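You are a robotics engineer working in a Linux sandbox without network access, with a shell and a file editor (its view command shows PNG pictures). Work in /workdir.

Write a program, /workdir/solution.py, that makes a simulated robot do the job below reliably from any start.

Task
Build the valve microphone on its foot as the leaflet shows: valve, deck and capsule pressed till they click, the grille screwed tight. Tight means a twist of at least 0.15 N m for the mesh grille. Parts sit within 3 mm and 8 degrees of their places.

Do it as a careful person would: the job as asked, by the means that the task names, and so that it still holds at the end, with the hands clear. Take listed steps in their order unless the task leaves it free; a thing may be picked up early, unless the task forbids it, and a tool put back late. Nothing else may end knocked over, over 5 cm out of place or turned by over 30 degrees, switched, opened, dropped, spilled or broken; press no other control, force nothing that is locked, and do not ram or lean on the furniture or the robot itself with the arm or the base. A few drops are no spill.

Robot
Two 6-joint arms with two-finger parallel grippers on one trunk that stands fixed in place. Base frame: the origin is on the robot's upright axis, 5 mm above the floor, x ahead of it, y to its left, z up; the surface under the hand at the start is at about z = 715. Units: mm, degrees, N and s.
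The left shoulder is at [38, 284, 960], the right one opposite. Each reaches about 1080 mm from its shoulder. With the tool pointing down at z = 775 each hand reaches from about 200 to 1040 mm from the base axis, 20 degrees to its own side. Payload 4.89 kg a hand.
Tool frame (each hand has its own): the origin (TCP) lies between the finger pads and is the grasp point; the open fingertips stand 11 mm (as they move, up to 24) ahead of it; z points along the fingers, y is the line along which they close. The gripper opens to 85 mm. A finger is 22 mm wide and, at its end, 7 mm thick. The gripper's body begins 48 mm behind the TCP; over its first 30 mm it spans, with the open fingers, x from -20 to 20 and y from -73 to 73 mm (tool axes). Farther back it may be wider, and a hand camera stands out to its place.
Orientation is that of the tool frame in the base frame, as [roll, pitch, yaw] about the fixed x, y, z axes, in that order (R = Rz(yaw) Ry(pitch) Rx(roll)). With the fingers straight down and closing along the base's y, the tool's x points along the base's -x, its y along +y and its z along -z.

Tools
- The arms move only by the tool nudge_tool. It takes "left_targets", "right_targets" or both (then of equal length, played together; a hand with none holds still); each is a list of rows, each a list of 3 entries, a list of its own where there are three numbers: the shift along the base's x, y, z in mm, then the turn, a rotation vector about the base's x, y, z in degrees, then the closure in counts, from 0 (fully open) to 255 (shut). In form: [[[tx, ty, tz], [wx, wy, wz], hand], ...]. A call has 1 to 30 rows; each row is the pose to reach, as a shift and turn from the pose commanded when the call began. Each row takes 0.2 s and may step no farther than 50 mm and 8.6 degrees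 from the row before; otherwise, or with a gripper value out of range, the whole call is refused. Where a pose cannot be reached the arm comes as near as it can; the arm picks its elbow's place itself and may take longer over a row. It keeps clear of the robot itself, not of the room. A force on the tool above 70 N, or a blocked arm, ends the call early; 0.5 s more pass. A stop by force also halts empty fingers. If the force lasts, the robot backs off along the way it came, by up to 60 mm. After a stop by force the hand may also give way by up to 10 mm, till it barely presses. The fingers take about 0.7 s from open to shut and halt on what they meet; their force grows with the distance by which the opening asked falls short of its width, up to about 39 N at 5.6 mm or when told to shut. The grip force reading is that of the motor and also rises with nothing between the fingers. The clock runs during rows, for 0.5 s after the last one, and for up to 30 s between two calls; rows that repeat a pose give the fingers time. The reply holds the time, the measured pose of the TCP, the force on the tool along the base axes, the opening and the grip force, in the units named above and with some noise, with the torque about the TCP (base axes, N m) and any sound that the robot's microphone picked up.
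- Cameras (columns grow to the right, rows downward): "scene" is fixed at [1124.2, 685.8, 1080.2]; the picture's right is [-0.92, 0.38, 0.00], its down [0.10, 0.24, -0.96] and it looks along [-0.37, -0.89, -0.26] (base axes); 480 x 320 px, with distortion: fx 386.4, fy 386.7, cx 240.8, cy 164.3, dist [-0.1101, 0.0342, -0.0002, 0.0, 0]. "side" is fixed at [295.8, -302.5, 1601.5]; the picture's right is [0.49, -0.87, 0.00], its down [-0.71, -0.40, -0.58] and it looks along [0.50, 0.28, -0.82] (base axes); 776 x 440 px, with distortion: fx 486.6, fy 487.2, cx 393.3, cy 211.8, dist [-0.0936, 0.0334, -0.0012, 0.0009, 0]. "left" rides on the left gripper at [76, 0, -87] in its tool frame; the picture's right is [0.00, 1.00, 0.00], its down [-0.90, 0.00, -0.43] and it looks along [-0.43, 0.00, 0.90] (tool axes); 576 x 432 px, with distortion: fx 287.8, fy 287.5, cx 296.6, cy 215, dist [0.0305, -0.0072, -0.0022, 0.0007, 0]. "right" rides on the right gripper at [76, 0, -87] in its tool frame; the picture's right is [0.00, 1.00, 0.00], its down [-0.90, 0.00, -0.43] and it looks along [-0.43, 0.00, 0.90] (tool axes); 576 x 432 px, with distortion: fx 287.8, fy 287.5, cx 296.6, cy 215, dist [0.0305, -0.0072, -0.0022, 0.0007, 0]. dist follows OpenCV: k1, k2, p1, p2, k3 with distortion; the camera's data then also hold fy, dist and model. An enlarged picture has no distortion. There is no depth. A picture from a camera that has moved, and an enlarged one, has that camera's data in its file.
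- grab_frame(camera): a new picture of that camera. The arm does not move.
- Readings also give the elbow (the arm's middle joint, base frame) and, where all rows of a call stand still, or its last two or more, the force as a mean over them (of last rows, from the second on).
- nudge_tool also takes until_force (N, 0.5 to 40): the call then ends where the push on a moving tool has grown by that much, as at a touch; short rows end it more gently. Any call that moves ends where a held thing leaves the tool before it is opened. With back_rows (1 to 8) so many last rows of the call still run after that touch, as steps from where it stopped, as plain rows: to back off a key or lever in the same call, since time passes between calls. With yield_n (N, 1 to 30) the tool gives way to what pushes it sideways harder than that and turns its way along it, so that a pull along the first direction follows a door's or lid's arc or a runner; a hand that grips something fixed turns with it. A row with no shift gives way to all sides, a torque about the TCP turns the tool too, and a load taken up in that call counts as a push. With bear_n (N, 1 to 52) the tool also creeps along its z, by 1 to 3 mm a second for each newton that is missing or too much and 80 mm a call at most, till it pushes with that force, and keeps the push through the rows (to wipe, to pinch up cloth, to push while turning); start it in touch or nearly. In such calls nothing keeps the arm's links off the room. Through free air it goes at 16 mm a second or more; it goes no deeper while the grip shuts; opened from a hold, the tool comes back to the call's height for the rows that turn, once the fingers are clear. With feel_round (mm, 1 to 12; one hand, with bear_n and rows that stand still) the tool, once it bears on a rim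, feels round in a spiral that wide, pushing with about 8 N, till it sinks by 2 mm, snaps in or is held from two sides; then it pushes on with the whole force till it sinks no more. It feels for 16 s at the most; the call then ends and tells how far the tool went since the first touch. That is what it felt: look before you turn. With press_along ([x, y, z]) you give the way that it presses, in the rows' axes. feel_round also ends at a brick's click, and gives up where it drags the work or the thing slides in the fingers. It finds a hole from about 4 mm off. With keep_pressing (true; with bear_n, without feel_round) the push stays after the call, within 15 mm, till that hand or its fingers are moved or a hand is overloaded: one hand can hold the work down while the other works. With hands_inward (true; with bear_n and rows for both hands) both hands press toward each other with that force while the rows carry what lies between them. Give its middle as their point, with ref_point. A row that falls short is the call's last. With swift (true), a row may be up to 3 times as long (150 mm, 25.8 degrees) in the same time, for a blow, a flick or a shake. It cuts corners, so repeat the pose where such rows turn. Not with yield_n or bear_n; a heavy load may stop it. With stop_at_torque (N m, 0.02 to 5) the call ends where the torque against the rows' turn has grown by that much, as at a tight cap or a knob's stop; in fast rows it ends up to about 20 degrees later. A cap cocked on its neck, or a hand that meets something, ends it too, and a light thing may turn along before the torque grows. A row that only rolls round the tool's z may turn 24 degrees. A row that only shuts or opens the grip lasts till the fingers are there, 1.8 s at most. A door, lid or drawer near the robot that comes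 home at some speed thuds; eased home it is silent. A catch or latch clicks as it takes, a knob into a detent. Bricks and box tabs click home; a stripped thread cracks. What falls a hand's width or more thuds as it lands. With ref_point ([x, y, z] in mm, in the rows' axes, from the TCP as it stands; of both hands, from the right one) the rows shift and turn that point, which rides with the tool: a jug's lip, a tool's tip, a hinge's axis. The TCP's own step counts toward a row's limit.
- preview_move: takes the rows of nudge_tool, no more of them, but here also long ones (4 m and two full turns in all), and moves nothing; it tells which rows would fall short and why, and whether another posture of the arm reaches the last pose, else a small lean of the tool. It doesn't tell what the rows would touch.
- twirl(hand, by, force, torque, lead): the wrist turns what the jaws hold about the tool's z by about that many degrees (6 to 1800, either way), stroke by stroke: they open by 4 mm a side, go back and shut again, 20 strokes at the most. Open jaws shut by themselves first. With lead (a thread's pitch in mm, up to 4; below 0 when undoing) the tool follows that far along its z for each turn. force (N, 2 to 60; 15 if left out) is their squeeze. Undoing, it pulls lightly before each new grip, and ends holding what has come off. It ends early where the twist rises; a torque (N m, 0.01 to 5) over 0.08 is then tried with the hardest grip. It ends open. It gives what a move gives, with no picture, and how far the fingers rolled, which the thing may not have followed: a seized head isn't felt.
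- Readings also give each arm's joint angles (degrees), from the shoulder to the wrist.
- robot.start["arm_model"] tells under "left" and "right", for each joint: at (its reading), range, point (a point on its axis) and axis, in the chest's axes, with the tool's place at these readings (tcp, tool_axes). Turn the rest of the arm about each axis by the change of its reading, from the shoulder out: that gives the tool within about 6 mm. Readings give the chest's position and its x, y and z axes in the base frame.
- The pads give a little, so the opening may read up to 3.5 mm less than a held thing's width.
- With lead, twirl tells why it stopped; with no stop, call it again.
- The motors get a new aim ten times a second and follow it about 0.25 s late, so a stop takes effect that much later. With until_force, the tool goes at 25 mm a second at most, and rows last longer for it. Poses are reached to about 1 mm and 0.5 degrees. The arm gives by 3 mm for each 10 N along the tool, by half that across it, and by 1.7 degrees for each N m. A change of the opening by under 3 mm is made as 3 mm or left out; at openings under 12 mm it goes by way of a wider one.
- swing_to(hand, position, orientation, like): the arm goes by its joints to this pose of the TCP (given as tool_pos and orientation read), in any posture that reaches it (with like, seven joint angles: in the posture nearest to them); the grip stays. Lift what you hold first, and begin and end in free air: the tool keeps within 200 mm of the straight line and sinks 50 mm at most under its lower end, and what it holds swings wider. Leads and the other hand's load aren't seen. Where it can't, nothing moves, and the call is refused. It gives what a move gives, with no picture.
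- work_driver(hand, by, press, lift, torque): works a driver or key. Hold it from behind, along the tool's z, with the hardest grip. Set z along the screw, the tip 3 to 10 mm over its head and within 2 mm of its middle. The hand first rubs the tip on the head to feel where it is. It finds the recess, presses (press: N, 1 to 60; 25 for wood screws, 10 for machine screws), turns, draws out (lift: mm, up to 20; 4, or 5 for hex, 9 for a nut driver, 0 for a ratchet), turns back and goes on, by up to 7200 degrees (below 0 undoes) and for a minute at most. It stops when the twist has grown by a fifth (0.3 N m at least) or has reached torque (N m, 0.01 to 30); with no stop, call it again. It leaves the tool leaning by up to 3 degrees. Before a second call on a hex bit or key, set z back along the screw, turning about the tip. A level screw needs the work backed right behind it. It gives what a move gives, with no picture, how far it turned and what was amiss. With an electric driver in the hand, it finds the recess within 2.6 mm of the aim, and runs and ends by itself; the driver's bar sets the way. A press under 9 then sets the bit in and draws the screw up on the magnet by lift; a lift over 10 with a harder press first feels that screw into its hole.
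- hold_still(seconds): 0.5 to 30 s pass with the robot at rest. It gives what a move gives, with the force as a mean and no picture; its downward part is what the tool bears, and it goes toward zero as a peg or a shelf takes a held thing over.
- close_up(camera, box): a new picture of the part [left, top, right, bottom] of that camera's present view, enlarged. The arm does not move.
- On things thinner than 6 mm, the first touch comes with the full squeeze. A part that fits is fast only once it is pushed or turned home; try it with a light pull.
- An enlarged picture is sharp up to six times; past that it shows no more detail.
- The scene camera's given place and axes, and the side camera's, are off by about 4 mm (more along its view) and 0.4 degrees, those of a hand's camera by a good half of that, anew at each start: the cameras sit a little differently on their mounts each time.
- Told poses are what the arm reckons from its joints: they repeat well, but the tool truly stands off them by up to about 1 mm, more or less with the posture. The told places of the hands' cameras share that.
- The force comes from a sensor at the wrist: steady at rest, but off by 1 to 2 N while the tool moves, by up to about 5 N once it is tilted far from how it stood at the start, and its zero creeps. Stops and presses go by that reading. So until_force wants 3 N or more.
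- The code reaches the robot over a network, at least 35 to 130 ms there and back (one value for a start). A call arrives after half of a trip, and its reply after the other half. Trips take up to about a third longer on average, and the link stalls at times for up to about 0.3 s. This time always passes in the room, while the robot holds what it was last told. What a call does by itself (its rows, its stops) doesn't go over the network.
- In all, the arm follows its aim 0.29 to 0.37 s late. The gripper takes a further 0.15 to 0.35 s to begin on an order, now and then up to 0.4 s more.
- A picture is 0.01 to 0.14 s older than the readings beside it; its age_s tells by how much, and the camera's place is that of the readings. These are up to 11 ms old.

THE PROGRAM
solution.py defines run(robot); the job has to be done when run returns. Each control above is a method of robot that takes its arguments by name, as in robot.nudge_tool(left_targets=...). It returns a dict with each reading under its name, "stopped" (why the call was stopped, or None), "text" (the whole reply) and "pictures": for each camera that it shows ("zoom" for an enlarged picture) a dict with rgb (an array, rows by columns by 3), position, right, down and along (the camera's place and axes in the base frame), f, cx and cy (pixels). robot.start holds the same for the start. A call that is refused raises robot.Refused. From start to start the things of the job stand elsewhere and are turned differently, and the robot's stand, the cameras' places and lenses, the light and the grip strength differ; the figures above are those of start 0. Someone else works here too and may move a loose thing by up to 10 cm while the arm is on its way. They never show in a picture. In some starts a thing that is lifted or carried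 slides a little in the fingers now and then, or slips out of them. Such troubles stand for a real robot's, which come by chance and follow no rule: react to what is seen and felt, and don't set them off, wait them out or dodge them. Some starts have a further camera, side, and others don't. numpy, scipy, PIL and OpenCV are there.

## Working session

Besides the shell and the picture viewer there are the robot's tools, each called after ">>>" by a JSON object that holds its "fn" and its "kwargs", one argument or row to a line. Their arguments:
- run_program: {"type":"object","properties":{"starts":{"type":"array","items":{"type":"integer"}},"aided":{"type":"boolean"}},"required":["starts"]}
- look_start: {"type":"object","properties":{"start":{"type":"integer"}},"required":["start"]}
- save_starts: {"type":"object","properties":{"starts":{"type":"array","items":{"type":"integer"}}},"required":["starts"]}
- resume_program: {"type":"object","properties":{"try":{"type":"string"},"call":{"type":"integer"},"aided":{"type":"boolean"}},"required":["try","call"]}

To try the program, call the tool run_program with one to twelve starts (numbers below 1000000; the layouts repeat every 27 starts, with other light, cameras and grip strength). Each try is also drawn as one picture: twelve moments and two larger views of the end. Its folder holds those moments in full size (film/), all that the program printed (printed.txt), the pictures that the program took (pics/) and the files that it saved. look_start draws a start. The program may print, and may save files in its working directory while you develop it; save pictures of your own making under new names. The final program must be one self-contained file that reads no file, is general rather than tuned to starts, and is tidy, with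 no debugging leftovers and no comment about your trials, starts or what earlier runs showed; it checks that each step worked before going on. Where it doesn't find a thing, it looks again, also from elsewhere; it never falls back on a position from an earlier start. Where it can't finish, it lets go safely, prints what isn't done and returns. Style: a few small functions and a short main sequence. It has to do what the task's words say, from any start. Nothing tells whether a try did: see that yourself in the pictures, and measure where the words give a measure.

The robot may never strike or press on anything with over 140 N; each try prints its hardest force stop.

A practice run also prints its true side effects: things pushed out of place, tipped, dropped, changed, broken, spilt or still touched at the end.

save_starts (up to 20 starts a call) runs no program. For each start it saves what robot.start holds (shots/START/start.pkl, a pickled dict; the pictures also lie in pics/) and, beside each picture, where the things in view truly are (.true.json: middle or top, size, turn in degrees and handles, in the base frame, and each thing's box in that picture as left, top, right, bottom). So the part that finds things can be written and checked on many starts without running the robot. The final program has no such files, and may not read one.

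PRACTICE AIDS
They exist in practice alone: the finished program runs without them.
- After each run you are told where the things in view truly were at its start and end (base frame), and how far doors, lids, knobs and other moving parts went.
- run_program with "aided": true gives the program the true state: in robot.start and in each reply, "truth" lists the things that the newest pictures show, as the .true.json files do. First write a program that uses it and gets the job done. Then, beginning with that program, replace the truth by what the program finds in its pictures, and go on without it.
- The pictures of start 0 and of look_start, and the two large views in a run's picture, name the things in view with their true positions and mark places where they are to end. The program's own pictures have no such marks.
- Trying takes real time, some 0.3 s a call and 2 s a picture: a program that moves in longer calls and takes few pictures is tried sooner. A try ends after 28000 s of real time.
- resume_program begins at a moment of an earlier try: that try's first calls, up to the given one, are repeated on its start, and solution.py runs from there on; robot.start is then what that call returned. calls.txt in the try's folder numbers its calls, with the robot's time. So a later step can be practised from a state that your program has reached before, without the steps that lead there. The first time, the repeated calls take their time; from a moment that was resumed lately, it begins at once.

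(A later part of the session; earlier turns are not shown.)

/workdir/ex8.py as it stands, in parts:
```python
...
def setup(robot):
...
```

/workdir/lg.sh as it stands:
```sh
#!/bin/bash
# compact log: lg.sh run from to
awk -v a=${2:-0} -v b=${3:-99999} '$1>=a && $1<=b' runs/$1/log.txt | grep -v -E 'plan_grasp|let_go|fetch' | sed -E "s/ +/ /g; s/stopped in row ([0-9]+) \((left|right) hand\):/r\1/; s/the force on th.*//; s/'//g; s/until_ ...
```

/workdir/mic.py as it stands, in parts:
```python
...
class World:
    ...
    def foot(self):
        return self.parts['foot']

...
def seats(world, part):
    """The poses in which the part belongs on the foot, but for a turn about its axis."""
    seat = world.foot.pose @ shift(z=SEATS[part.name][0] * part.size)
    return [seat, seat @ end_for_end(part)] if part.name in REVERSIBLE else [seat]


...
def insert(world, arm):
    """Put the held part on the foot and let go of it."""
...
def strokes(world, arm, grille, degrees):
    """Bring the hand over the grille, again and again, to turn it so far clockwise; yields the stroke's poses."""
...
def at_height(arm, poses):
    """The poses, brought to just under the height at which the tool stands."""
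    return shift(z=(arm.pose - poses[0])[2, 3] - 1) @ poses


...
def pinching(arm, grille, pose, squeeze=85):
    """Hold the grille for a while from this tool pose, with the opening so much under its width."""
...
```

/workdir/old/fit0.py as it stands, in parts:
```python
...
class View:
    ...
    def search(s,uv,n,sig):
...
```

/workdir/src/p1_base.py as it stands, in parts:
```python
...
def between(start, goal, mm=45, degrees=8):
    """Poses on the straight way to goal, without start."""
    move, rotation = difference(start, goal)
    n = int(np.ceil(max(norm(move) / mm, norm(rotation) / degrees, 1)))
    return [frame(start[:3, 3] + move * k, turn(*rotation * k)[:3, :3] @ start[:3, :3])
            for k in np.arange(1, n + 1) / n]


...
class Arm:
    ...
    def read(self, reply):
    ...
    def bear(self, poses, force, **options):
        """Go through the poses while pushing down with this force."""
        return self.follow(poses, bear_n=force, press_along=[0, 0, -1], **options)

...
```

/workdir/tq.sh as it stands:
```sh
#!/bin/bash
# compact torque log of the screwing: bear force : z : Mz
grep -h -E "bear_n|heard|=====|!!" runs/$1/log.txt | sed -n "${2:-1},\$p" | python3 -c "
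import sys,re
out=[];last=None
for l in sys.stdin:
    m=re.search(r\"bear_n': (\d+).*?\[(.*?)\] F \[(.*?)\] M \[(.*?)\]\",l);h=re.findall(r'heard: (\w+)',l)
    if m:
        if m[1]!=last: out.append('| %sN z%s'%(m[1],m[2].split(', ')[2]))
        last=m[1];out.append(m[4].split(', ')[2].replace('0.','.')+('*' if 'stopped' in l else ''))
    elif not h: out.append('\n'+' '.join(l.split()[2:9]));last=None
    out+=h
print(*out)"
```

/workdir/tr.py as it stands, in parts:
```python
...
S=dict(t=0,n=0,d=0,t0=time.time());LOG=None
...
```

```bash
cd /workdir && W=130 ./lg.sh 084_start63 400 530 | grep -v "fit#" | sed -E 's/\{bear_n: /b/; s/,stop_at_torque: 0.09375//' | cut -d' ' -f2,4- | head -70
```

```text
400 CHECKPOINT grille MB 254 real 870
400 ===== grille
400 examine right grille
406 pick right grille grip(tilt 0 cost 5) 1.00
414 insert right
414 lower right
423 > heard: pop r {uf: 4} [734.9,-130.7,890.5] F [1.0,0.5,0.5] M [-0.16,0.09,0.04] w 44.1 r5 the force on t
424 > heard: snap r {} [734.9,-130.7,890.6] F [1.0,0.4,-0.2] M [-0.07,0.12,0.03] w 56.1 
425 check_seat right grille 9.00
426 screw right grille
430 > r {uf: 4} [734.9,-130.5,921.4] F [0.7,0.3,0.6] M [-0.09,0.11,0.04] w 28.8 r8 the force on t
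431 > r b12} [734.8,-130.7,920.9] F [-1.3,-0.1,11.4] M [-0.14,0.15,0.05] w 29.6 
432 > r b12} [735.1,-131.0,920.3] F [1.2,2.3,11.0] M [-0.13,0.16,0.04] w 29.6 
436 > r {uf: 4} [734.3,-130.8,921.0] F [0.6,0.1,0.9] M [-0.08,0.12,0.04] w 28.8 r9 the force on t
437 > r b12} [734.6,-130.5,920.3] F [-1.2,0.0,12.2] M [-0.23,0.24,0.01] w 29.2 
438 > r b12} [735.1,-131.0,919.9] F [0.3,1.6,10.7] M [-0.06,0.16,0.07] w 29.6 
442 > r {uf: 4} [734.4,-130.5,920.3] F [0.5,0.1,0.7] M [-0.09,0.09,0.06] w 28.8 r8 the force on t
443 > r b12} [734.6,-130.3,919.8] F [-2.0,-0.4,11.6] M [-0.19,0.19,0.04] w 29.6 
444 > r b12} [734.9,-131.0,919.3] F [-0.1,1.9,10.1] M [0.02,0.12,0.05] w 29.6 
448 > r {uf: 4} [735.5,-131.0,919.9] F [0.6,0.8,0.4] M [-0.14,0.11,0.04] w 28.8 r9 the force on t
449 > r b12} [735.8,-130.6,919.3] F [-1.5,-0.2,11.4] M [-0.18,0.18,0.02] w 29.6 
450 > r b12} [734.7,-130.7,918.7] F [0.8,1.4,10.2] M [-0.02,0.13,0.06] w 29.6 
454 > r {uf: 4} [735.4,-130.8,919.5] F [0.1,0.6,0.4] M [-0.15,0.06,0.03] w 28.8 r9 the force on t
455 > r b12} [735.4,-130.6,919.0] F [-0.1,2.0,11.5] M [-0.19,0.09,0.02] w 29.6 
456 > r b12} [734.4,-130.5,918.3] F [-0.9,0.0,12.1] M [-0.01,0.1,0.12] w 29.6 
462 > r b16} [735.4,-130.8,899.3] F [0.6,2.2,7.7] M [-0.06,0.06,-0.03] w 44.1 
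463 > r b16} [735.0,-130.6,897.2] F [2.0,0.9,10.2] M [-0.09,0.11,-0.01] w 44.1 
464 > r b16} [734.7,-130.9,895.1] F [0.3,2.5,10.7] M [-0.12,0.13,0.0] w 43.7 
465 > r b16} [734.8,-131.0,893.0] F [2.0,0.9,10.5] M [-0.07,0.1,-0.02] w 44.1 
466 > r b16} [734.5,-130.8,889.9] F [1.0,1.2,11.1] M [-0.13,0.06,-0.03] w 44.1 
467 > r b16} [734.7,-130.9,888.5] F [-0.8,2.5,11.2] M [-0.18,0.05,-0.01] w 43.7 
468 > r b16} [734.4,-130.9,888.0] F [2.0,1.1,10.9] M [-0.08,0.08,-0.02] w 44.1 
469 > r b16} [734.1,-132.3,887.8] F [0.0,-1.8,9.2] M [-0.11,0.12,0.08] w 44.1 
470 > r b16} [733.5,-130.8,887.4] F [-6.2,-2.6,10.0] M [-0.24,0.23,-0.01] w 44.1 
471 > r b16} [735.0,-129.4,887.6] F [-4.2,2.7,7.7] M [-0.19,0.14,0.06] w 44.1 
472 > r b16} [735.3,-131.6,887.5] F [-2.9,0.1,6.5] M [-0.14,0.27,0.06] w 44.1 
473 > r b16} [734.2,-131.2,887.4] F [-2.7,-0.7,7.4] M [-0.16,0.22,0.13] w 44.1 
474 > r b16} [734.7,-130.4,887.6] F [-2.8,-0.5,7.8] M [-0.18,0.23,0.15] w 44.1 
475 > r b16} [735.1,-131.1,887.7] F [-0.5,1.1,7.1] M [-0.32,0.23,0.09] w 44.1 
476 > r b16} [734.3,-131.8,887.6] F [-0.1,-1.9,7.4] M [-0.18,0.15,0.05] w 44.1 
477 > r b16} [733.6,-131.0,887.7] F [-4.9,-4.2,7.8] M [-0.19,0.22,0.1] w 44.1 
478 > r b16} [734.2,-130.5,888.3] F [-7.3,-2.8,7.7] M [-0.33,0.29,0.02] w 44.1 
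479 > r b16} [734.7,-129.4,888.0] F [-7.3,0.6,9.0] M [-0.19,0.25,0.04] w 44.1 
480 > r b16} [735.1,-129.5,888.0] F [-4.4,6.2,8.1] M [-0.23,0.15,0.04] w 44.1 
481 > r b16} [735.4,-130.3,888.0] F [-1.1,7.8,8.8] M [-0.11,0.07,0.07] w 44.1 
485 > r {uf: 4} [734.8,-131.6,919.9] F [1.2,1.3,0.0] M [-0.14,0.14,0.05] w 29.6 r7 the force on t
486 > r b12} [734.7,-131.3,918.5] F [0.6,1.9,11.5] M [0.13,0.09,0.07] w 29.6 
487 > r b12} [734.4,-129.6,918.6] F [1.1,0.9,0.6] M [-0.12,0.07,0.04] w 29.2 r4 the torque 
493 > r b16} [735.0,-130.0,900.2] F [0.5,5.8,8.1] M [0.03,0.11,-0.01] w 44.1 
494 > r b16} [734.8,-130.5,897.1] F [1.9,8.2,8.4] M [0.05,0.14,-0.01] w 44.1 
495 > r b16} [734.5,-130.4,893.8] F [1.2,8.5,8.1] M [0.02,0.12,-0.01] w 44.1 
496 > r b16} [734.5,-131.3,891.3] F [1.5,8.4,7.6] M [0.11,0.11,-0.01] w 44.1 
497 > r b16} [734.8,-130.8,888.7] F [1.3,8.1,8.0] M [0.14,0.1,-0.05] w 43.7 
498 > r b16} [734.6,-130.7,887.8] F [2.0,7.9,6.8] M [0.04,0.1,-0.03] w 43.7 
499 > r b16} [734.6,-131.2,887.9] F [-0.4,8.1,6.8] M [0.02,0.08,0.03] w 43.3 
500 > r b16} [736.0,-132.1,887.5] F [3.9,3.5,7.3] M [0.03,0.09,0.02] w 43.3 
501 > r b16} [734.9,-134.0,887.5] F [3.9,-3.1,6.8] M [-0.18,0.04,0.05] w 43.3 
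502 > r b16} [732.7,-132.6,888.4] F [-1.5,-7.3,8.8] M [-0.4,0.19,0.07] w 43.7 
503 > r b16} [733.4,-129.4,888.4] F [-7.3,-4.2,9.9] M [-0.39,0.24,0.0] w 43.7 
504 > r b16} [734.0,-127.7,888.3] F [-6.3,2.1,8.0] M [-0.18,0.28,0.03] w 43.7 
505 > r b16} [736.2,-129.7,888.3] F [-1.9,7.7,8.0] M [-0.12,0.16,0.09] w 43.3 
506 > r b16} [736.2,-132.0,887.6] F [1.7,5.8,6.1] M [-0.08,0.11,0.08] w 43.7 
507 > r b16} [734.6,-134.3,887.5] F [2.2,-2.6,5.6] M [-0.2,0.06,0.07] w 43.7 
511 > r {uf: 4} [734.1,-129.9,920.5] F [-0.2,0.3,0.1] M [-0.06,-0.01,0.05] w 28.8 r6 the force on t
512 > r b12} [734.2,-130.2,919.8] F [-2.5,0.0,11.6] M [-0.39,0.15,0.03] w 29.2 
513 > r b12} [735.0,-132.3,919.5] F [0.4,0.8,3.1] M [-0.14,0.15,0.03] w 29.2 r11 the torque
519 > r b16} [734.9,-131.3,903.3] F [1.5,-6.9,8.3] M [-0.23,0.11,0.02] w 44.1 
520 > r b16} [735.0,-131.0,899.6] F [2.0,-6.5,8.0] M [-0.41,0.1,0.0] w 44.1 
521 > r b16} [734.6,-131.8,896.2] F [1.1,-7.3,9.0] M [-0.38,-0.01,-0.03] w 44.1 
522 > r b16} [734.6,-130.8,893.6] F [2.1,-7.5,8.7] M [-0.5,0.08,-0.01] w 44.1 
```

```bash
cd /workdir && cat > tz.sh <<'EOF'
#!/bin/bash
# tighten phase: z sink, Fz, Mz per step
python3 - "$@" <<'PY'
import sys,re
for run in sys.argv[1:]:
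    L=open('runs/%s/log.txt'%run).read().split('===== grille')
    if len(L)<2: continue
    out=[];z0=None
    for l in L[1].split('===== foam')[0].splitlines():
        m=re.search(r"bear_n': 16.*?\[(.*?)\] F \[(.*?)\] M \[(.*?)\]",l);h=re.findall(r'heard: (\w+)',l)
        if m:
            p,f,t=[[float(v) for v in s.split(',')] for s in m.groups()]
            if z0 is None: z0=p[2];out.append('|')
            out.append('%.0f/%.0f/%d'%(z0-p[2],f[2],round(100*t[2])))
        else: z0=None
        out+=h
    print(run,*out[:34])
PY
EOF
chmod +x tz.sh; ./tz.sh $(ls runs | grep -E "^08[34]")
```

```text
083_start46 pop snap pop snap
083_start54 | 0/16/15 0/16/21 1/15/22 1/14/23 1/15/22 1/16/22 2/16/22 2/16/22 2/15/23 2/16/25 2/16/25 2/14/53
083_start55 | 0/14/-9 1/14/-6 1/15/3 2/15/3 2/15/7 2/16/6 3/16/8 3/16/12 3/16/14 3/16/15 4/16/16 4/14/14 4/14/16 5/12/14 6/14/17 7/13/21 8/14/25 8/14/25 8/14/25 9/13/33 9/13/32 9/13/31 10/13/28 10/13/29 10/13/23 10/13/23 11/13/20 11/13/19 11/12/15 11/13/12 | 0/12/18 2/13/8
083_start57 pop snap | 0/14/13 0/16/13 1/15/14 1/14/15 2/13/16 3/13/17 4/13/16 5/14/18 5/14/17 6/15/18 6/15/19 6/15/17 7/15/18 7/14/20 7/14/38
083_start60 pop snap
083_start62 pop snap | 0/17/16 0/15/16 0/16/18 0/16/20 0/16/19 0/16/19 0/15/19 0/16/19 0/15/19 0/15/17 0/16/29 1/16/39
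083_start64 pop snap | 0/14/3 1/15/1 2/13/-10 4/13/-8 5/13/-10 6/13/-12 7/14/-10 8/13/-6 8/14/5 9/14/7 9/14/9 9/14/11 10/14/15 10/14/15 10/15/13 10/14/12 10/14/14 10/14/25 10/13/36
083_start65 pop snap | 0/13/-3 2/13/-5 4/13/-2 5/14/3 6/13/1 6/13/-1 7/13/0 8/14/-1 9/12/-3 9/12/12 10/12/18 10/13/20 10/14/22 10/13/18 10/13/38
083_start66 pop snap
083_start68 pop snap | 0/15/-1 0/17/-4 0/15/-2 0/17/0 0/18/1 0/16/-2 0/15/-3 0/15/-6 0/16/-6 0/17/-2 0/16/-3 0/16/-1 0/17/-2 0/16/-7 0/17/-5 | 0/17/-1 0/16/-1 0/17/-5 0/15/-4 0/16/-2 0/15/-4 0/16/-6 0/17/-9 0/16/-4 0/16/1 0/17/-4 0/15/-4 0/16/-1 0/16/-5 0/16/-2
084_start56 pop snap | 0/10/-4 2/11/-5 4/12/-6 6/12/-5 7/12/-7 8/13/-8 9/12/-5 10/12/-2 10/15/7 11/15/11 11/15/14 11/14/18 11/16/8 11/14/19 11/14/7 12/15/10 12/13/20 12/13/20 12/12/5 12/12/10 12/15/9 12/16/1 12/14/0 12/14/0 12/14/-3 pop snap | 0/11/-7 1/12/-4 2/13/-7
084_start58 pop snap | 0/17/4 0/16/15 1/16/5 1/15/18 1/15/20 1/16/18 1/16/18 2/16/15 2/16/18 2/16/17 3/15/10 3/16/11 4/16/16 4/16/18 4/14/27 5/14/34 5/14/31 6/14/26 6/15/19 7/14/25 7/14/33 7/15/42
084_start59 pop snap | 0/14/1 0/14/6 3/13/-9 4/13/-9 4/14/-6 6/14/-6 7/14/-2 7/15/15 7/14/15 7/15/37 7/15/53
084_start60 pop snap | 0/15/4 0/15/13 2/14/-1 4/14/0 4/14/2 5/14/4 6/14/7 6/13/11 7/14/11 7/13/12 8/13/8 8/13/8 8/13/9 9/13/11 9/14/7 9/14/8 10/13/11 10/13/14 10/14/21 10/14/21 10/14/22 10/13/24 10/13/36 10/14/48
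084_start61 pop snap | 0/16/11 1/14/33 2/14/24 2/15/30 3/15/26 4/15/28 4/15/27 4/15/30 5/15/21 5/15/29 6/14/32 6/14/32 6/14/29 6/14/29 7/13/21 7/15/22 7/15/21 8/14/17 8/14/18 8/14/13 9/16/10 9/14/26 9/15/24 9/14/20 9/14/42
084_start63 pop snap | 0/8/-3 2/10/-1 4/11/0 6/10/-2 9/11/-3 11/11/-1 11/11/-2 12/9/8 12/10/-1 12/8/6 12/6/6 12/7/13 12/8/15 12/7/9 12/7/5 12/8/10 11/8/2 11/9/4 11/8/4 11/9/7 | 0/8/-1 3/8/-1 6/8/-1 9/8/-1 12/8/-5 12/7/-3 12/7/3 13/7/2 13/7/5 12/9/7
084_start67 | 0/16/7 0/15/11 1/15/19 1/15/25 2/15/31 2/16/40
084_start69 pop snap | 0/17/14 0/14/13 0/17/14 0/16/13 0/17/14 0/16/14 0/16/26 0/16/42
084_start71 | 0/15/19 0/16/20 0/16/21 0/16/19 0/17/17 0/16/19 0/15/29 0/16/76
```

```bash
cd /workdir && cat tr.py | head -120; cat ex8.py; cat stub.py
```

```text
"development runner: traces mic.py, saves overlays and checkpoints"
import sys,time,traceback,os
os.environ['OPENBLAS_NUM_THREADS']='1'
from dev import *
cv2.setNumThreads(1)
S=dict(t=0,n=0,d=0,t0=time.time());LOG=None
def log(*a):
    global LOG
    LOG=LOG or open('log.txt','w');print('%4d %6.1f'%(S['n'],S['t']),' '*S['d'],*a,file=LOG,flush=True)
class Proxy:
    def __init__(s,r): s.r=r;s.start=r.start;s.Refused=r.Refused
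    def __getattr__(s,k):
        f=getattr(s.r,k)
        def g(**a):
            S['n']+=1;r=f(**a);S['t']=r.get('time',S['t']);S['last']=r
            heard=re.findall('heard:.*',r['text']);opt={x:y for x,y in a.items() if x in('bear_n','until_force','feel_round','stop_at_torque')}
            if r['stopped'] or heard or 'bear_n' in a:
                h='left' if 'left_targets' in a else 'right'
                log('>',*heard,h[0],opt,r.get(h+'_tool_pos'),'F',r.get(h+'_contact_force'),'M',r.get(h+'_wrist_torque'),'w',r.get(h+'_width'),(r['stopped'] or '')[:(45 if 'changed by' in (r['stopped'] or '') else 170)])
            return r
        return g
def brief(x):
    if isinstance(x,(Part,Arm)): return x.name
    if isinstance(x,str): return x
    if isinstance(x,Grip): return 'grip(tilt %d cost %.0f)'%(np.degrees(np.arccos(-x.pose[2,2]*.99999))*np.sign(-x.pose[2,0]+1e-9),x.cost)
    if isinstance(x,(float,bool,np.floating)): return '%.2f'%x
    return ''
def dump(w):
    if isinstance(w,World): pickle.dump(w,open('w%d.pkl'%S['n'],'wb'))
def trace(name):
    f=getattr(mic,name)
    def g(*a,**k):
        log(name,*filter(None,map(brief,a)));S['d']+=1
        if name=='set_down': dump(a[0])
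        if os.path.exists('/workdir/STOP') and name==open('/workdir/STOP').read().strip(): raise RuntimeError('stop')
        try:
            r=f(*a,**k)
            if brief(r): log('=',brief(r))
            return r
        except Trouble as e:
            if not hasattr(e,'told'): e.told=1;log('!!',type(e).__name__,e);S['bad']=S.get('bad',0)+1;dump(a[0])
            raise
        finally: S['d']-=1
    setattr(mic,name,g)
_locate=mic.locate
def locate2(part,views,spread,axes=np.eye(3),hiders=(),width=None,**k):
    p0=part.pose;m0=part.middle;r=_locate(part,views,spread,axes,hiders,width,**k);who=sys._getframe(1).f_code.co_name
    if who not in('likeliest','likely_feet'):
        for v in views[-2:]: show(v,[part],f'{who}_{part.name} {r:.2f}',hiders,width)
        log('fit#%d'%N[0],who,part.name,len(views),'%.2f'%r,(part.middle-m0)@axes,difference(p0,part.pose)[1]@axes,'sw %.2f'%part.swell)
    return r
mic.locate=locate2
_slide=mic.slide
def slide2(part,views,*a,**k):
    r=_slide(part,views,*a,**k)
    if part.name=='can' and 'check_seat' in [sys._getframe(i).f_code.co_name for i in (1,2)]: log('way',round(r.pose[2,2]),'ev %.0f'%r.evidence)
    return r
mic.slide=slide2
def checkpoint(world,tag):
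    robot=world.arms[0].robot;r=robot.hold_still(seconds=.5);os.makedirs('/workdir/ck',exist_ok=True)
    pickle.dump((world,S['n']),open(f'/workdir/ck/{start_no()}_{r["time"]}.pkl','wb'))
    log('CHECKPOINT',tag,'MB',__import__('resource').getrusage(0).ru_maxrss//1024,'real %.0f'%(time.time()-S['t0']));S.setdefault('ck',[]).append(f"{tag[:4]}@{S['n']}")
def run(robot):
    for n in 'map_bench find_foot find_parts examine pick set_down show_underside lower insert check_seat press screw fetch let_go seek_foot empty_hands reseat_deck'.split():
        if hasattr(mic,n): trace(n)
    if robot.start['time']>1: robot.start['pictures']=pickle.load(open('/workdir/shots/1/start.pkl','rb'))['pictures']
    robot=Proxy(robot);survey0,build0=mic.survey,mic.build_in
    def survey(world):
        if robot.start['time']<1: survey0(world);log(world.builder.name,world.size,{k:p.middle.round().tolist() for k,p in world.parts.items()});return
        t=robot.start['time'];f=min(glob.glob(f'/workdir/ck/{start_no()}_*.pkl'),key=lambda f:abs(float(f[:-4].split('_')[-1])-t))
        w,S['n']=pickle.load(open(f,'rb'));world.__dict__.update(w.__dict__)
        for a in world.arms: a.robot=robot;a.__dict__.setdefault('opening',85);a.__dict__.setdefault('clicks_owed',0);a.read(robot.start)
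    def build_in(world,name):
        if name in world.foot.built: return
        if os.path.exists('/workdir/CK') and S.get('name')!=name: checkpoint(world,name)
        if S.get('name')!=name: S['bad']=0
        if S['bad']>3: raise RuntimeError('too many mishaps')
        S['name']=name
        log('=====',name);S['world']=world;return build0(world,name)
    mic.survey,mic.build_in=survey,build_in
    try: mic.run(robot)
    except Exception as e: log(traceback.format_exc());print('EXC',repr(e))
    w=S.get('world');print('built',w and len(w.foot.built),'t',S['t'],'real %.0f'%(time.time()-S['t0']),*S.get('ck',[])[-2:],'MB',__import__('resource').getrusage(0).ru_maxrss//1024)
import tr
from tr import *
def setup(robot):
    robot.start['pictures']=pickle.load(open('/workdir/shots/1/start.pkl','rb'))['pictures']
    robot=Proxy(robot);t=robot.start['time']
    f=min(glob.glob(f'/workdir/ck/{start_no()}_*.pkl'),key=lambda f:abs(float(f[:-4].split('_')[-1])-t))
    w,_=pickle.load(open(f,'rb'))
    for a in w.arms: a.robot=robot;a.read(robot.start)
    def truth(name):
        for cam in ('scene',w.builder.name):
            T=robot.grab_frame(camera=cam)['truth'];T=T['things'] if isinstance(T,dict) else T
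            for x in T:
                if short(x['name'])==name: return x
    return w,w.builder,truth
import sys;sys.path.insert(0,'/workdir')
from tr import run
```

```bash
cd /workdir && ./tq.sh 076_start38 | grep -A8 "===== grille" | cut -c1-1500; for d in runs/07[7-9]* runs/08[0-2]*; do echo == $d; head -c 900 $d/printed.txt; done
```

```text
===== grille | 9N z927.3 -.03 pop snap | 7N z942.9 .01 .03 .03 .05 .03 .03 pop snap .04 pop snap .03 .03 -.1* | 16N z943.5 .1 .12 .15 .13 pop .14 .15 .15 .16 .18 .19 .19 .2 .19 .2 .2 .19 .29 1.0 | 12N z943.5 -.02 -.04 -.02 -.03 -.05 -.04 -.03 -.04 -.03 -.04 -.05 .0 | 20N z944.0 -.01 | 28N z944.0 .01 snap | 5N z944.1 .0 
!! Trouble the deck came loose under 
===== grille | 7N z942.9 .02 pop | 12N z944.1 -.05 -.03 -.06 -.05 -.05 -.04 -.07 -.04 -.04 -.05 -.06 .0 | 20N z943.3 .0 | 28N z943.2 .0 | 36N z943.2 -.01 snap | 5N z943.6 -.02 
!! Trouble the deck came loose under 
!! Trouble the foot was not found 
===== grille | 7N z942.5 .05 pop | 12N z944.5 -.04 -.04 -.05 -.05 -.05 -.07 -.06 -.04 -.05 -.06 -.07 -.01 | 20N z943.6 -.02 | 28N z943.7 .0 snap | 5N z943.8 .0 
!! Trouble the deck came loose under
== runs/077_start38
axis [ 759.19 -122.8   887.72] rods 175.95261141403282 tool y -14.047408605438466 {'name': 'mesh grille', 'centre': [759.0, -123.0, 913.0], 'size': [50.0, 50.0, 52.0], 'yaw': -35.0, 'tilt': 0, 'foot_top_z': [887.0, 939.0]} {'name': 'capsule deck', 'centre': [759.0, -123.0, 884.0], 'size': [41.0, 41.0, 19.0], 'yaw': -4.0, 'tilt': 0, 'foot_top_z': [874.0, 893.0]}
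x 10 held F[ 1. -1.  0.] M[ 0.04  0.02 -0.01] .. F[-11.  -1.   5.] M[0.07 0.58 0.01] F[-11.  -1.   5.] M[0.04 0.67 0.03] owed 0
-x 10 held F[ 5. -2.  2.] M[ 0.    0.05 -0.03] .. F[11. -2.  4.] M[-0.09 -0.8  -0.01] F[11. -2.  3.] M[-0.1  -0.85 -0.02] owed 0
y 10 held F[-2. -1.  3.] M[0.07 0.09 0.  ] .. F[ 0. -8.  3.] M[-0.38 -0.1   0.02] F[ 1. -9.  4.] M[-0.33 -0.06  0.  ] owed 0
-y 10 held F[-2.  3. -0.] M[-0.07  0.06  0.  ] .. F[ 0. 10.  5.] M[ 0.29  0.15 -0.04] F[1. 9. 5.] M[ 0.37  0.07 -0.04] owed 0
rx 0 pop F[ 4. -1.  1.] M[-0== runs/078_start38
18
palm30 | z913 y-35 0 z912 y-168 0 z913 y-33 ->0 | z913 y-33 0 z912 y-169 0 z913 y-34 ->0 | z913 y-34 0 z912 y-169 0 z913 y-34 ->0 | z913 y-34 0 z912 y-165 0 z913 y-31 ->0 | z913 y-31 0 z912 y-166 0 z913 y-31 ->0
sq2 | f25 0 0 ->0 | f11 0 0 ->0 | f11 0 0 ->0 | f10 0 0 ->0 | f10 0 0 ->0
nobear | f17 0 0 ->0 | f18 0 0 ->0 | f18 0 0 ->0 | f18 0 0 ->0 | f18 1 1 ->0
cur | f18 0 1 ->0 | f18 0 0 ->0 | f19 0 0 ->0 | f18 0 0 ->0 | f18 0 0 ->0
b16 | f19 0 0 ->0 | f18 0 0 ->0 | f18 0 0 ->0 | f18 0 0 ->0 | f13 0 0 ->0
== runs/079_start38
18
z915 y-76 t0
12 h17.6 z914 y148 t0 M [-0.13  0.2   0.03] F [-1.3 -0.4 12.6] 36.9 0
12 h17.1 z914 y12 t0 M [-0.04  0.2   0.03] F [-0.3 -0.1 11.3] 37.2 0
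12 h16.6 z913 y-124 t0 M [-0.06  0.13  0.03] F [-1.4 -1.4 12. ] 37.2 0
12 h16.4 z913 y100 t0 M [-0.12  0.08  0.04] F [-0.8 -2.3 10.5] 37.2 0
12 h16.0 z913 y-36 t0 M [-0.04  0.18  0.02] F [-0.3 -0.2 11.2] 37.2 0
12 h15.5 z912 y-171 t0 M [-0.04  0.07  0.03] F [-0.3 -0.5 10.4] 37.2 0
12 h15.3 z912 y54 t0 M [-0.02 -0.06  0.02] F [-2.7 -0.3 11.8] 37.7 0
12 h14.8 z911 y-81 t0 M [-0.09  0.    0.02] F [ 0.4 -0.9 10.7] 37.2 0
12 h14.3 z911 y143 t0 M [0.   0.15 0.03] F [-0.2 -0.1 10.5] 37.2 0
12 h14.0 z911 y86 t0 M [0.03 0.08 0.16] F [-3.4 -0.5 12.2] 37.2 0
12 h13.8 z911 y86 t0 M [0.01 0.11 0.11] F [-2.3  2.  11.2] 35.9 0
20 h14.2 z911 y82 t0 M [-0.09  0.4   0.28] F [-7.2 -7.1 18.3] 36.9 0
30 h14.0 z917 y62 t20 M [-0.1   0.11 -0.04] F [-1.2  0.4== runs/080_start38
the deck came loose under the grille
[760.0, -123.0, 915.0] 155.0 175.0 0
the deck came loose under the grille
[759.0, -123.0, 915.0] -52.0 175.0 0
the deck came loose under the grille
[760.0, -124.0, 915.0] -137.0 176.0 0
== runs/081_start38
[759.0, -123.0, 911.0] 86.0 176.0 0
[759.0, -123.0, 911.0] 86.0 175.0 0
[759.0, -123.0, 911.0] 85.0 175.0 0
== runs/082_start38
83/96:-0.03 121/96:0.11 120/95:0.15 119/95:0.09 117/94:0.17 116/93:0.16 115/92:0.18 114/92:0.11 113/91:0.08 111/91:-0.01 111/91:-0.03 109/91:-0.07 108/91:-0.03 107/91:-0.06 106/90:0.13 105/89:0.11 104/89:0.13 103/88:0.18 101/86:0.18 101/86:0.31 99/86:0.52 
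after 86.0 175.0
zero 0.02
-13/87:-0.18 -12/88:-0.17 -10/90:-0.18 -9/91:-0.19 -8/92:-0.18 -7/93:-0.19 -6/94:-0.16 -5/95:-0.16 -3/97:-0.15 -3/97:-0.15 -1/99:-0.14 0/100:-0.12 1/101:-0.14 2/102:-0.11 4/103:-0.10 5/105:-0.10 6/105:-0.10 7/107:-0.06 8/108:-0.09 9/109:-0.09 11/110:-0.07 12/111:-0.05 13/112:-0.04 14/113:-0.04 15/115:-0.04 17/116:-0.05 17/117:-0.05 19/118:-0.02 20/119:-0.03 21/120:-0.05 22/122:-0.03 24/123:-0.04 25/124:-0.04 26/125:-0.06 
after 125.0 176.0
```

```bash
cd /workdir && for r in $(ls runs | grep -E "^07[4-6]"); do echo $r $(./tq.sh $r | grep -A3 "===== grille" | grep -v foam | cut -c1-330); done; sed -n '/^def strokes/,/^def build_in/p' bak/c12/p9_job.py 2>/dev/null || ls bak/c12
```

```text
074_start43
075_start28
076_start29 ===== grille pop snap | 7N z913.7 .06 .05 .07 .05 .05 -.04* | 16N z914.5 .15 .15 .14 .15 .16 .07 .16 .1 .3 .35 pop .47 snap
076_start31 ===== grille | 7N z932.3 .05 .04 .04 .04 -.12* | 16N z933.6 .16 .17 .19 .19 .2 .22 .23 .24 .25 .26 .26 .27 .27 .26 .27 .26 .3
076_start32 ===== grille pop snap | 7N z911.5 .02 .01 .03 .02 -.12* | 16N z913.6 .11 .15 .13 .14 .17 .15 .15 .38 .85
076_start34 ===== grille pop snap | 7N z928.4 .03 .06 .06 .06 -.07* | 16N z928.7 .03 .14 .12 pop .14 .07 .16 .17 .17 .19 .19 .2 .21 .19 .19 .19 .2 .44 snap
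076_start36 ===== grille | 7N z902.0 .03 .02 .03 .03 -.07* | 16N z905.2 .1 .11 .12 .13 .14 .16 .16 .18 .18 .21 .23 .23 .24 .23 .24 .23 .24 .26 .25 .25 .59
076_start38 ===== grille | 9N z927.3 -.03 pop snap | 7N z942.9 .01 .03 .03 .05 .03 .03 pop snap .04 pop snap .03 .03 -.1* | 16N z943.5 .1 .12 .15 .13 pop .14 .15 .15 .16 .18 .19 .19 .2 .19 .2 .2 .19 .29 1.0 | 12N z943.5 -.02 -.04 -.02 -.03 -.05 -.04 -.03 -.04 -.03 -.04 -.05 .0 | 20N z944.0 -.01 | 28N z944.0 .01 snap | 5N z944.1 .0 !! Trouble the deck came loose under ===== grille | 7N z942.9 .02 pop | 12N z944.1 -.05 -.03 -.06 -.05 -.05 -.04 -.07 -.04 -.04 -.05 -.06 .0 | 20N z943.3 .0 | 28N z943.2 .0 | 36N z943.2 -.01 snap | 5N z943.6 -.02 !! Trouble the deck came loose under !! Trouble the foot was not found ===== grille | 7N z942.5 .05 pop | 12N z944.5 -.04 -.04 -.05 -.05 -.05 -.07 -.06 -.04 -.05 -.06 -.07 -.01 | 20N z943.6 -.02 | 28N z943.7 .0 snap | 5N z943.8 .0 !! Trouble the deck came loose under
076_start40 ===== grille pop snap | 7N z921.3 .02 .03 .04 .03 -.1* | 16N z922.2 .05 .09 .13 .07 .13 .07 pop .1 .12 .1 .14 .14 .17 .14 .07 .02 -.03 .03 -.01 .05 .02 .07 .08 .13 .16 .17 .16 .17 .34 .47 snap
076_start42 ===== grille | 7N z910.2 .02 .01 .02 .02 -.16* | 16N z912.1 .14 .15 .16 .15 .18 .18 .19 .2 .2 .22 .2 .2 .22 .21 .46
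076_start44 ===== grille | 7N z927.9 .04 .04 .02 -.1* | 16N z928.3 .14 .14 .13 .15 .16 .17 .16 .15 .14 .36 .64
076_start45 ===== grille | 7N z927.5 .03 .02 .05 .03 .02 -.12* | 16N z930.2 .14 .13 .16 .15 .16 .16 .17 .18 .19 .18 .16 .16 .32 .66
def strokes(world, arm, grille, degrees):
    """Set the open hand round the grille, again and again, to turn it so far clockwise; yields each stroke's poses."""
    stroke = plan_stroke(world, arm, grille)[::np.sign(degrees)]
    arm.open_to(85)
    travel(world, arm, stroke[0] @ shift(z=-STANDOFF))
    for _ in range(0, abs(degrees), STROKE_STEP * (len(stroke) - 1)):
        reached = np.argmin([norm(difference(arm.pose, pose)[1]) for pose in stroke])
        unhindered(arm.follow(shift(z=12) @ stroke[reached::-1]))
        arm.go(stroke[0], mm=4, until_force=6)
        yield shift(z=(arm.pose - stroke[0])[2, 3] - 1) @ stroke


@contextlib.contextmanager
def pinching(arm, grille, squeeze=85):
    """Hold the grille for a while, with the opening so much under its width."""
    arm.opening = 85
    arm.open_to(2 * grille.radius - squeeze)
    if abs(arm.width + 2 - 2 * grille.radius) > 4.5:
        raise Lost('the fingers missed the grille')
    yield
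    arm.open_to(85)


def tighten(arm, grille, stroke):
    """Turn on in small steps till the twist at rest is well above what is asked; tells whether it got there."""
    twists, zero = [0], arm.torque[2]
    with pinching(arm, grille):
        for pose in (pose for pair in zip(stroke, stroke[1:8]) for pose in between(*pair, degrees=1.2)):
            unhindered(arm.bear([pose] * 3, 16))
            twists.append(arm.torque[2] - zero)
            if min(twists[-10:]) > 1.5 * TIGHT or twists[-1] > 2.5 * TIGHT:
                return True
    return False


def run_down(arm, grille, stroke):
    """One stroke with a light hold, which does not pry the deck loose; tells whether the twist has risen."""
    with pinching(arm, grille, 3.5):
        return arm.bear(stroke[1:], 7, stop_at_torque=0.08)['stopped']


def screw(world, arm, grille):
    """Run the grille down and tighten it, always bearing down: else the deck lifts, or the foot turns along."""
    snug = False
    for stroke in strokes(world, arm, grille, 3200):
        tight = snug and tighten(arm, grille, stroke)
        snug = not snug and run_down(arm, grille, stroke)
        if tight or arm.clicks_owed > 0:
            break
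    let_go(arm)
    if arm.clicks_owed > 0:
        reseat_deck(world, arm, grille)
        raise Trouble('the deck came loose under the grille')
    if not tight:
        raise Trouble('the grille does not get tight')


def reseat_deck(world, arm, grille):
    """Undo the grille and push the deck home with it; the deck does not click while the thread holds."""
    for stroke in strokes(world, arm, grille, -1400):
        with pinching(arm, grille):
            arm.bear(stroke[1:], 12)
    with pinching(arm, grille):
        push(arm, arm.pose, CLICK_FORCES[:6])
    let_go(arm)
    if arm.clicks_owed > 0:
        press(world, arm, grille, CLICK_FORCES[:6])


def build_in(world, name):
```

```bash
cd /workdir && ./tq.sh 084_start63 | grep -A12 "===== grille" | cut -c1-900; W=130 ./lg.sh 083_start62 0 | grep "bear_n: 16" | cut -d' ' -f2,8- | head -12
```

```text
===== grille pop snap | 12N z920.9 .05 .04 .01 .07 .04 .05 .02 .06 .02 .12 | 16N z899.3 -.03 -.01 .0 -.02 -.03 -.01 -.02 .08 -.01 .06 .06 .13 .15 .09 .05 .1 .02 .04 .04 .07 | 12N z918.5 .07 .04* | 16N z900.2 -.01 -.01 -.01 -.01 -.05 -.03 .03 .02 .05 .07 .0 .03 .09 .08 .07 | 12N z919.8 .03 .03* | 16N z903.3 .02 .0 -.03 -.01 -.05 .04 .02 -.01 .04 .14 pop .1 .04 .07 .03 .04 | 12N z914.9 .02 -.02 .01 .02 .02 -.01 .0 .05 | 20N z906.8 .05 | 28N z900.6 .05 snap | 5N z900.7 .07 
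!! Trouble the deck came loose under 
===== grille | 12N z921.2 .02 .05* pop .02 .04 .0 .02 .02 -.01 .02 .06 | 20N z898.1 .05 | 28N z893.5 .03 snap | 5N z893.7 .04 
!! Trouble the deck came loose under 
===== grille | 12N z920.8 .03 .05 .05 .07 .07 .06 .05 .08 .05 .12 | 16N z899.7 .11 .11 .1 .1 .07 .11 .1 .09 .07 .08 .1 .08 .1 .06 .14 | 12N z919.5 .07 .04* | 16N z901.3 -.01 .03 .06 .03 .05 .08 .1 .08 .02 .02 .01 .06 .05 pop .05 .05 | 12N z905.4 .03 .03 -.01 .02 .01 -.01 -.02 .05 | 20N z903.3 .03 | 28N z894.8 .03 | 36N z891.3 .06 snap | 5N z891.5 .08 
!! Trouble the deck came loose under 
===== grille | 12N z921.2 .08 .09 .07 .08 .06 .09 .06 .05 .06 .05* | 16N z900.3 .14 .14 .11 .15 .13 .07 .07 .08 .04 .01 .02 pop .01 .02 .04 .05 | 12N z901.5 -.01 .02 .01 .02 -.01 .02 .01 .06 | 20N z905.6 .13 | 28N z884.4 .07 thud | 5N z886.2 .05 | 12N z901.1 .07 | 5N z901.2 .06 
!! Trouble the deck came loose under
578 [735.5,-67.9,909.9] F [-2.7,2.1,17.3] M [-0.05,0.13,0.16] w 44.4 
579 [735.5,-67.8,909.9] F [0.6,0.9,14.7] M [0.04,0.01,0.16] w 44.4 
580 [735.4,-67.8,909.8] F [0.2,-0.8,15.6] M [-0.08,-0.05,0.18] w 44.4 
581 [735.5,-67.8,909.8] F [0.9,-1.0,16.1] M [-0.05,0.03,0.2] w 44.4 
582 [735.5,-67.8,909.8] F [0.6,-0.7,15.6] M [-0.09,-0.01,0.19] w 44.4 
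583 [735.5,-67.6,909.8] F [1.5,-2.7,15.6] M [-0.17,-0.01,0.19] w 44.4 
584 [735.5,-67.5,909.8] F [1.4,-2.9,15.4] M [-0.16,-0.05,0.19] w 44.4 
585 [735.4,-67.5,909.7] F [1.8,-3.2,15.8] M [-0.13,0.0,0.19] w 44.4 
586 [735.2,-67.2,909.7] F [4.8,-4.1,15.4] M [-0.11,-0.02,0.19] w 44.4 
587 [735.2,-67.5,909.6] F [3.2,-1.2,15.2] M [-0.05,-0.04,0.17] w 44.4 
588 [735.3,-67.4,909.5] F [0.9,-0.6,16.0] M [-0.06,0.03,0.29] w 44.4 
589 [735.3,-67.2,909.1] F [0.6,-0.8,15.8] M [-0.06,-0.01,0.39] w 44.4 
```

View /workdir/runs/084_start63/film.png

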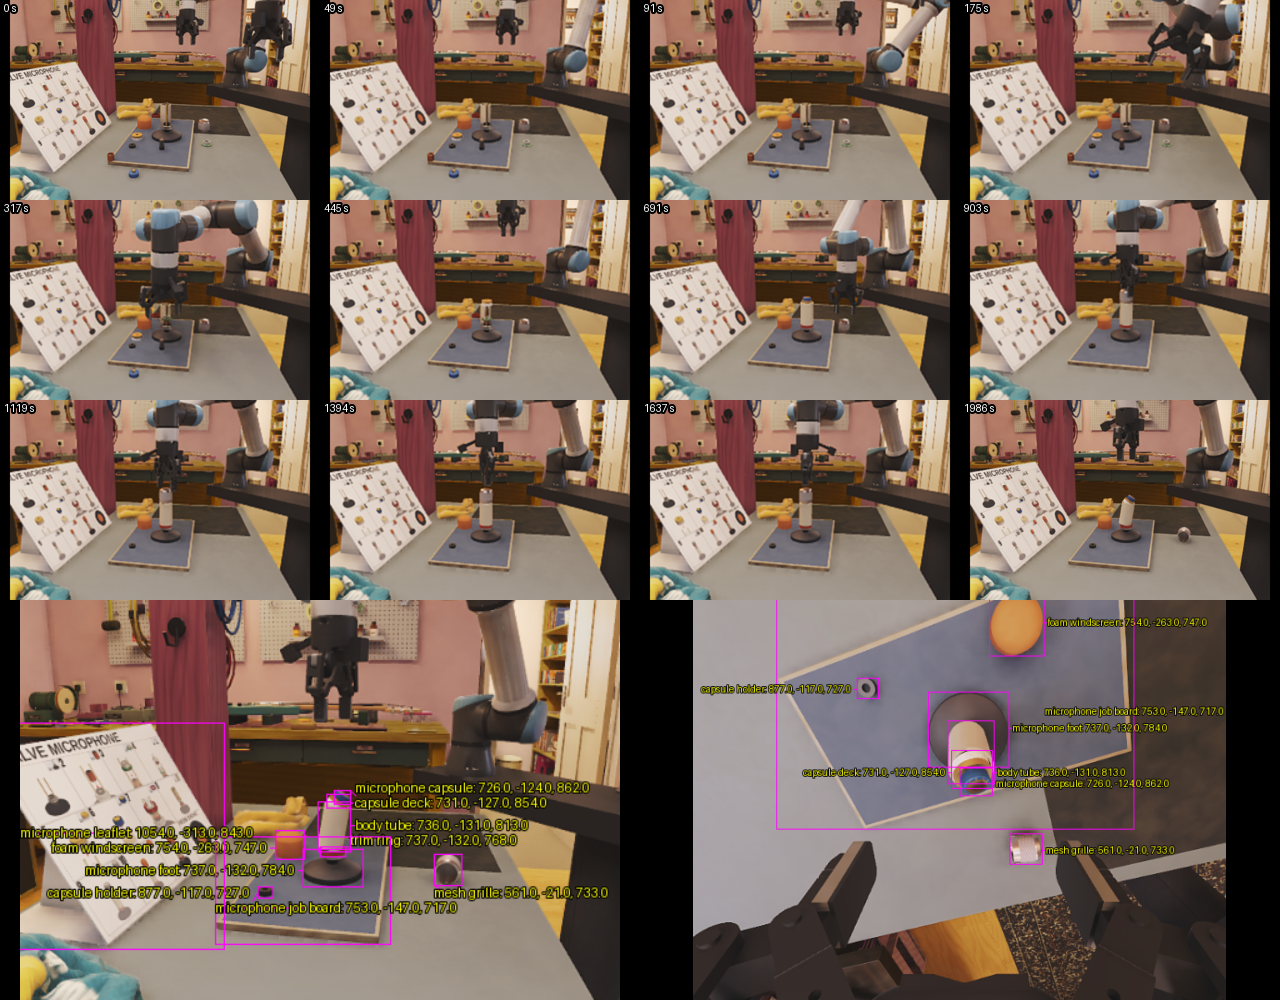

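```bash
cd /workdir && mkdir -p bak/c13 && cp src/*.py bak/c13/ && sed -n 452,462p runs/084_start63/calls.txt | cut -c1-150; cat > solution.py <<'EOF'
import sys;sys.path.insert(0,'/workdir')
from ex8 import *
def run(robot):
    w,arm,truth=setup(robot)
    g=w.parts['grille'];g.pose=seats(w,g)[0];arm.part=None;arm.clicks_owed=0
    g.pose[:2,3]=arm.pose[:2,3]
    arm.closure=int((85-arm.width)*3)
    t=truth('grille');print(t['centre'],arm.pose[:3,3],w.foot.pose[:3,3]);g.pose[:2,3]=[734.8,-130.7]
    yaws=lambda:'%d/%d'%(truth('grille')['yaw'],truth('deck')['yaw'])
    it=strokes(w,arm,g,9000)
    for squeeze,force in ((5.5,10),(85,12),(85,16),(85,6)):
        stroke=next(it);zero=arm.torque[2];out=[]
        with pinching(arm,g,stroke[0],squeeze):
            z0=arm.pose[2,3];out.append('f%.0f'%S['last'][arm.name+'_finger_force']);out.append(yaws());k=0
            for pair in zip(stroke,stroke[1:5]):
                for pose in between(*pair,degrees=1.5):
                    arm.bear(at_height(arm,np.array([pose]*3)),force);k+=1
                    out.append('%.0f/%.0f/%.0f'%(z0-arm.pose[2,3],arm.force[2],100*(arm.torque[2]-zero)))
                    if z0-arm.pose[2,3]>10: break
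                out.append('['+yaws()+']')
                if z0-arm.pose[2,3]>10: break
        print(squeeze,force,*out,arm.clicks_owed)
EOF
```

```text
452 789.6 s nudge_tool
453 790.5 s nudge_tool
454 792.8 s nudge_tool
455 794.5 s nudge_tool
456 800.2 s nudge_tool
457 801.0 s nudge_tool
458 806.9 s nudge_tool
459 808.5 s nudge_tool
460 810.8 s nudge_tool
461 813.1 s nudge_tool
462 814.3 s nudge_tool
```

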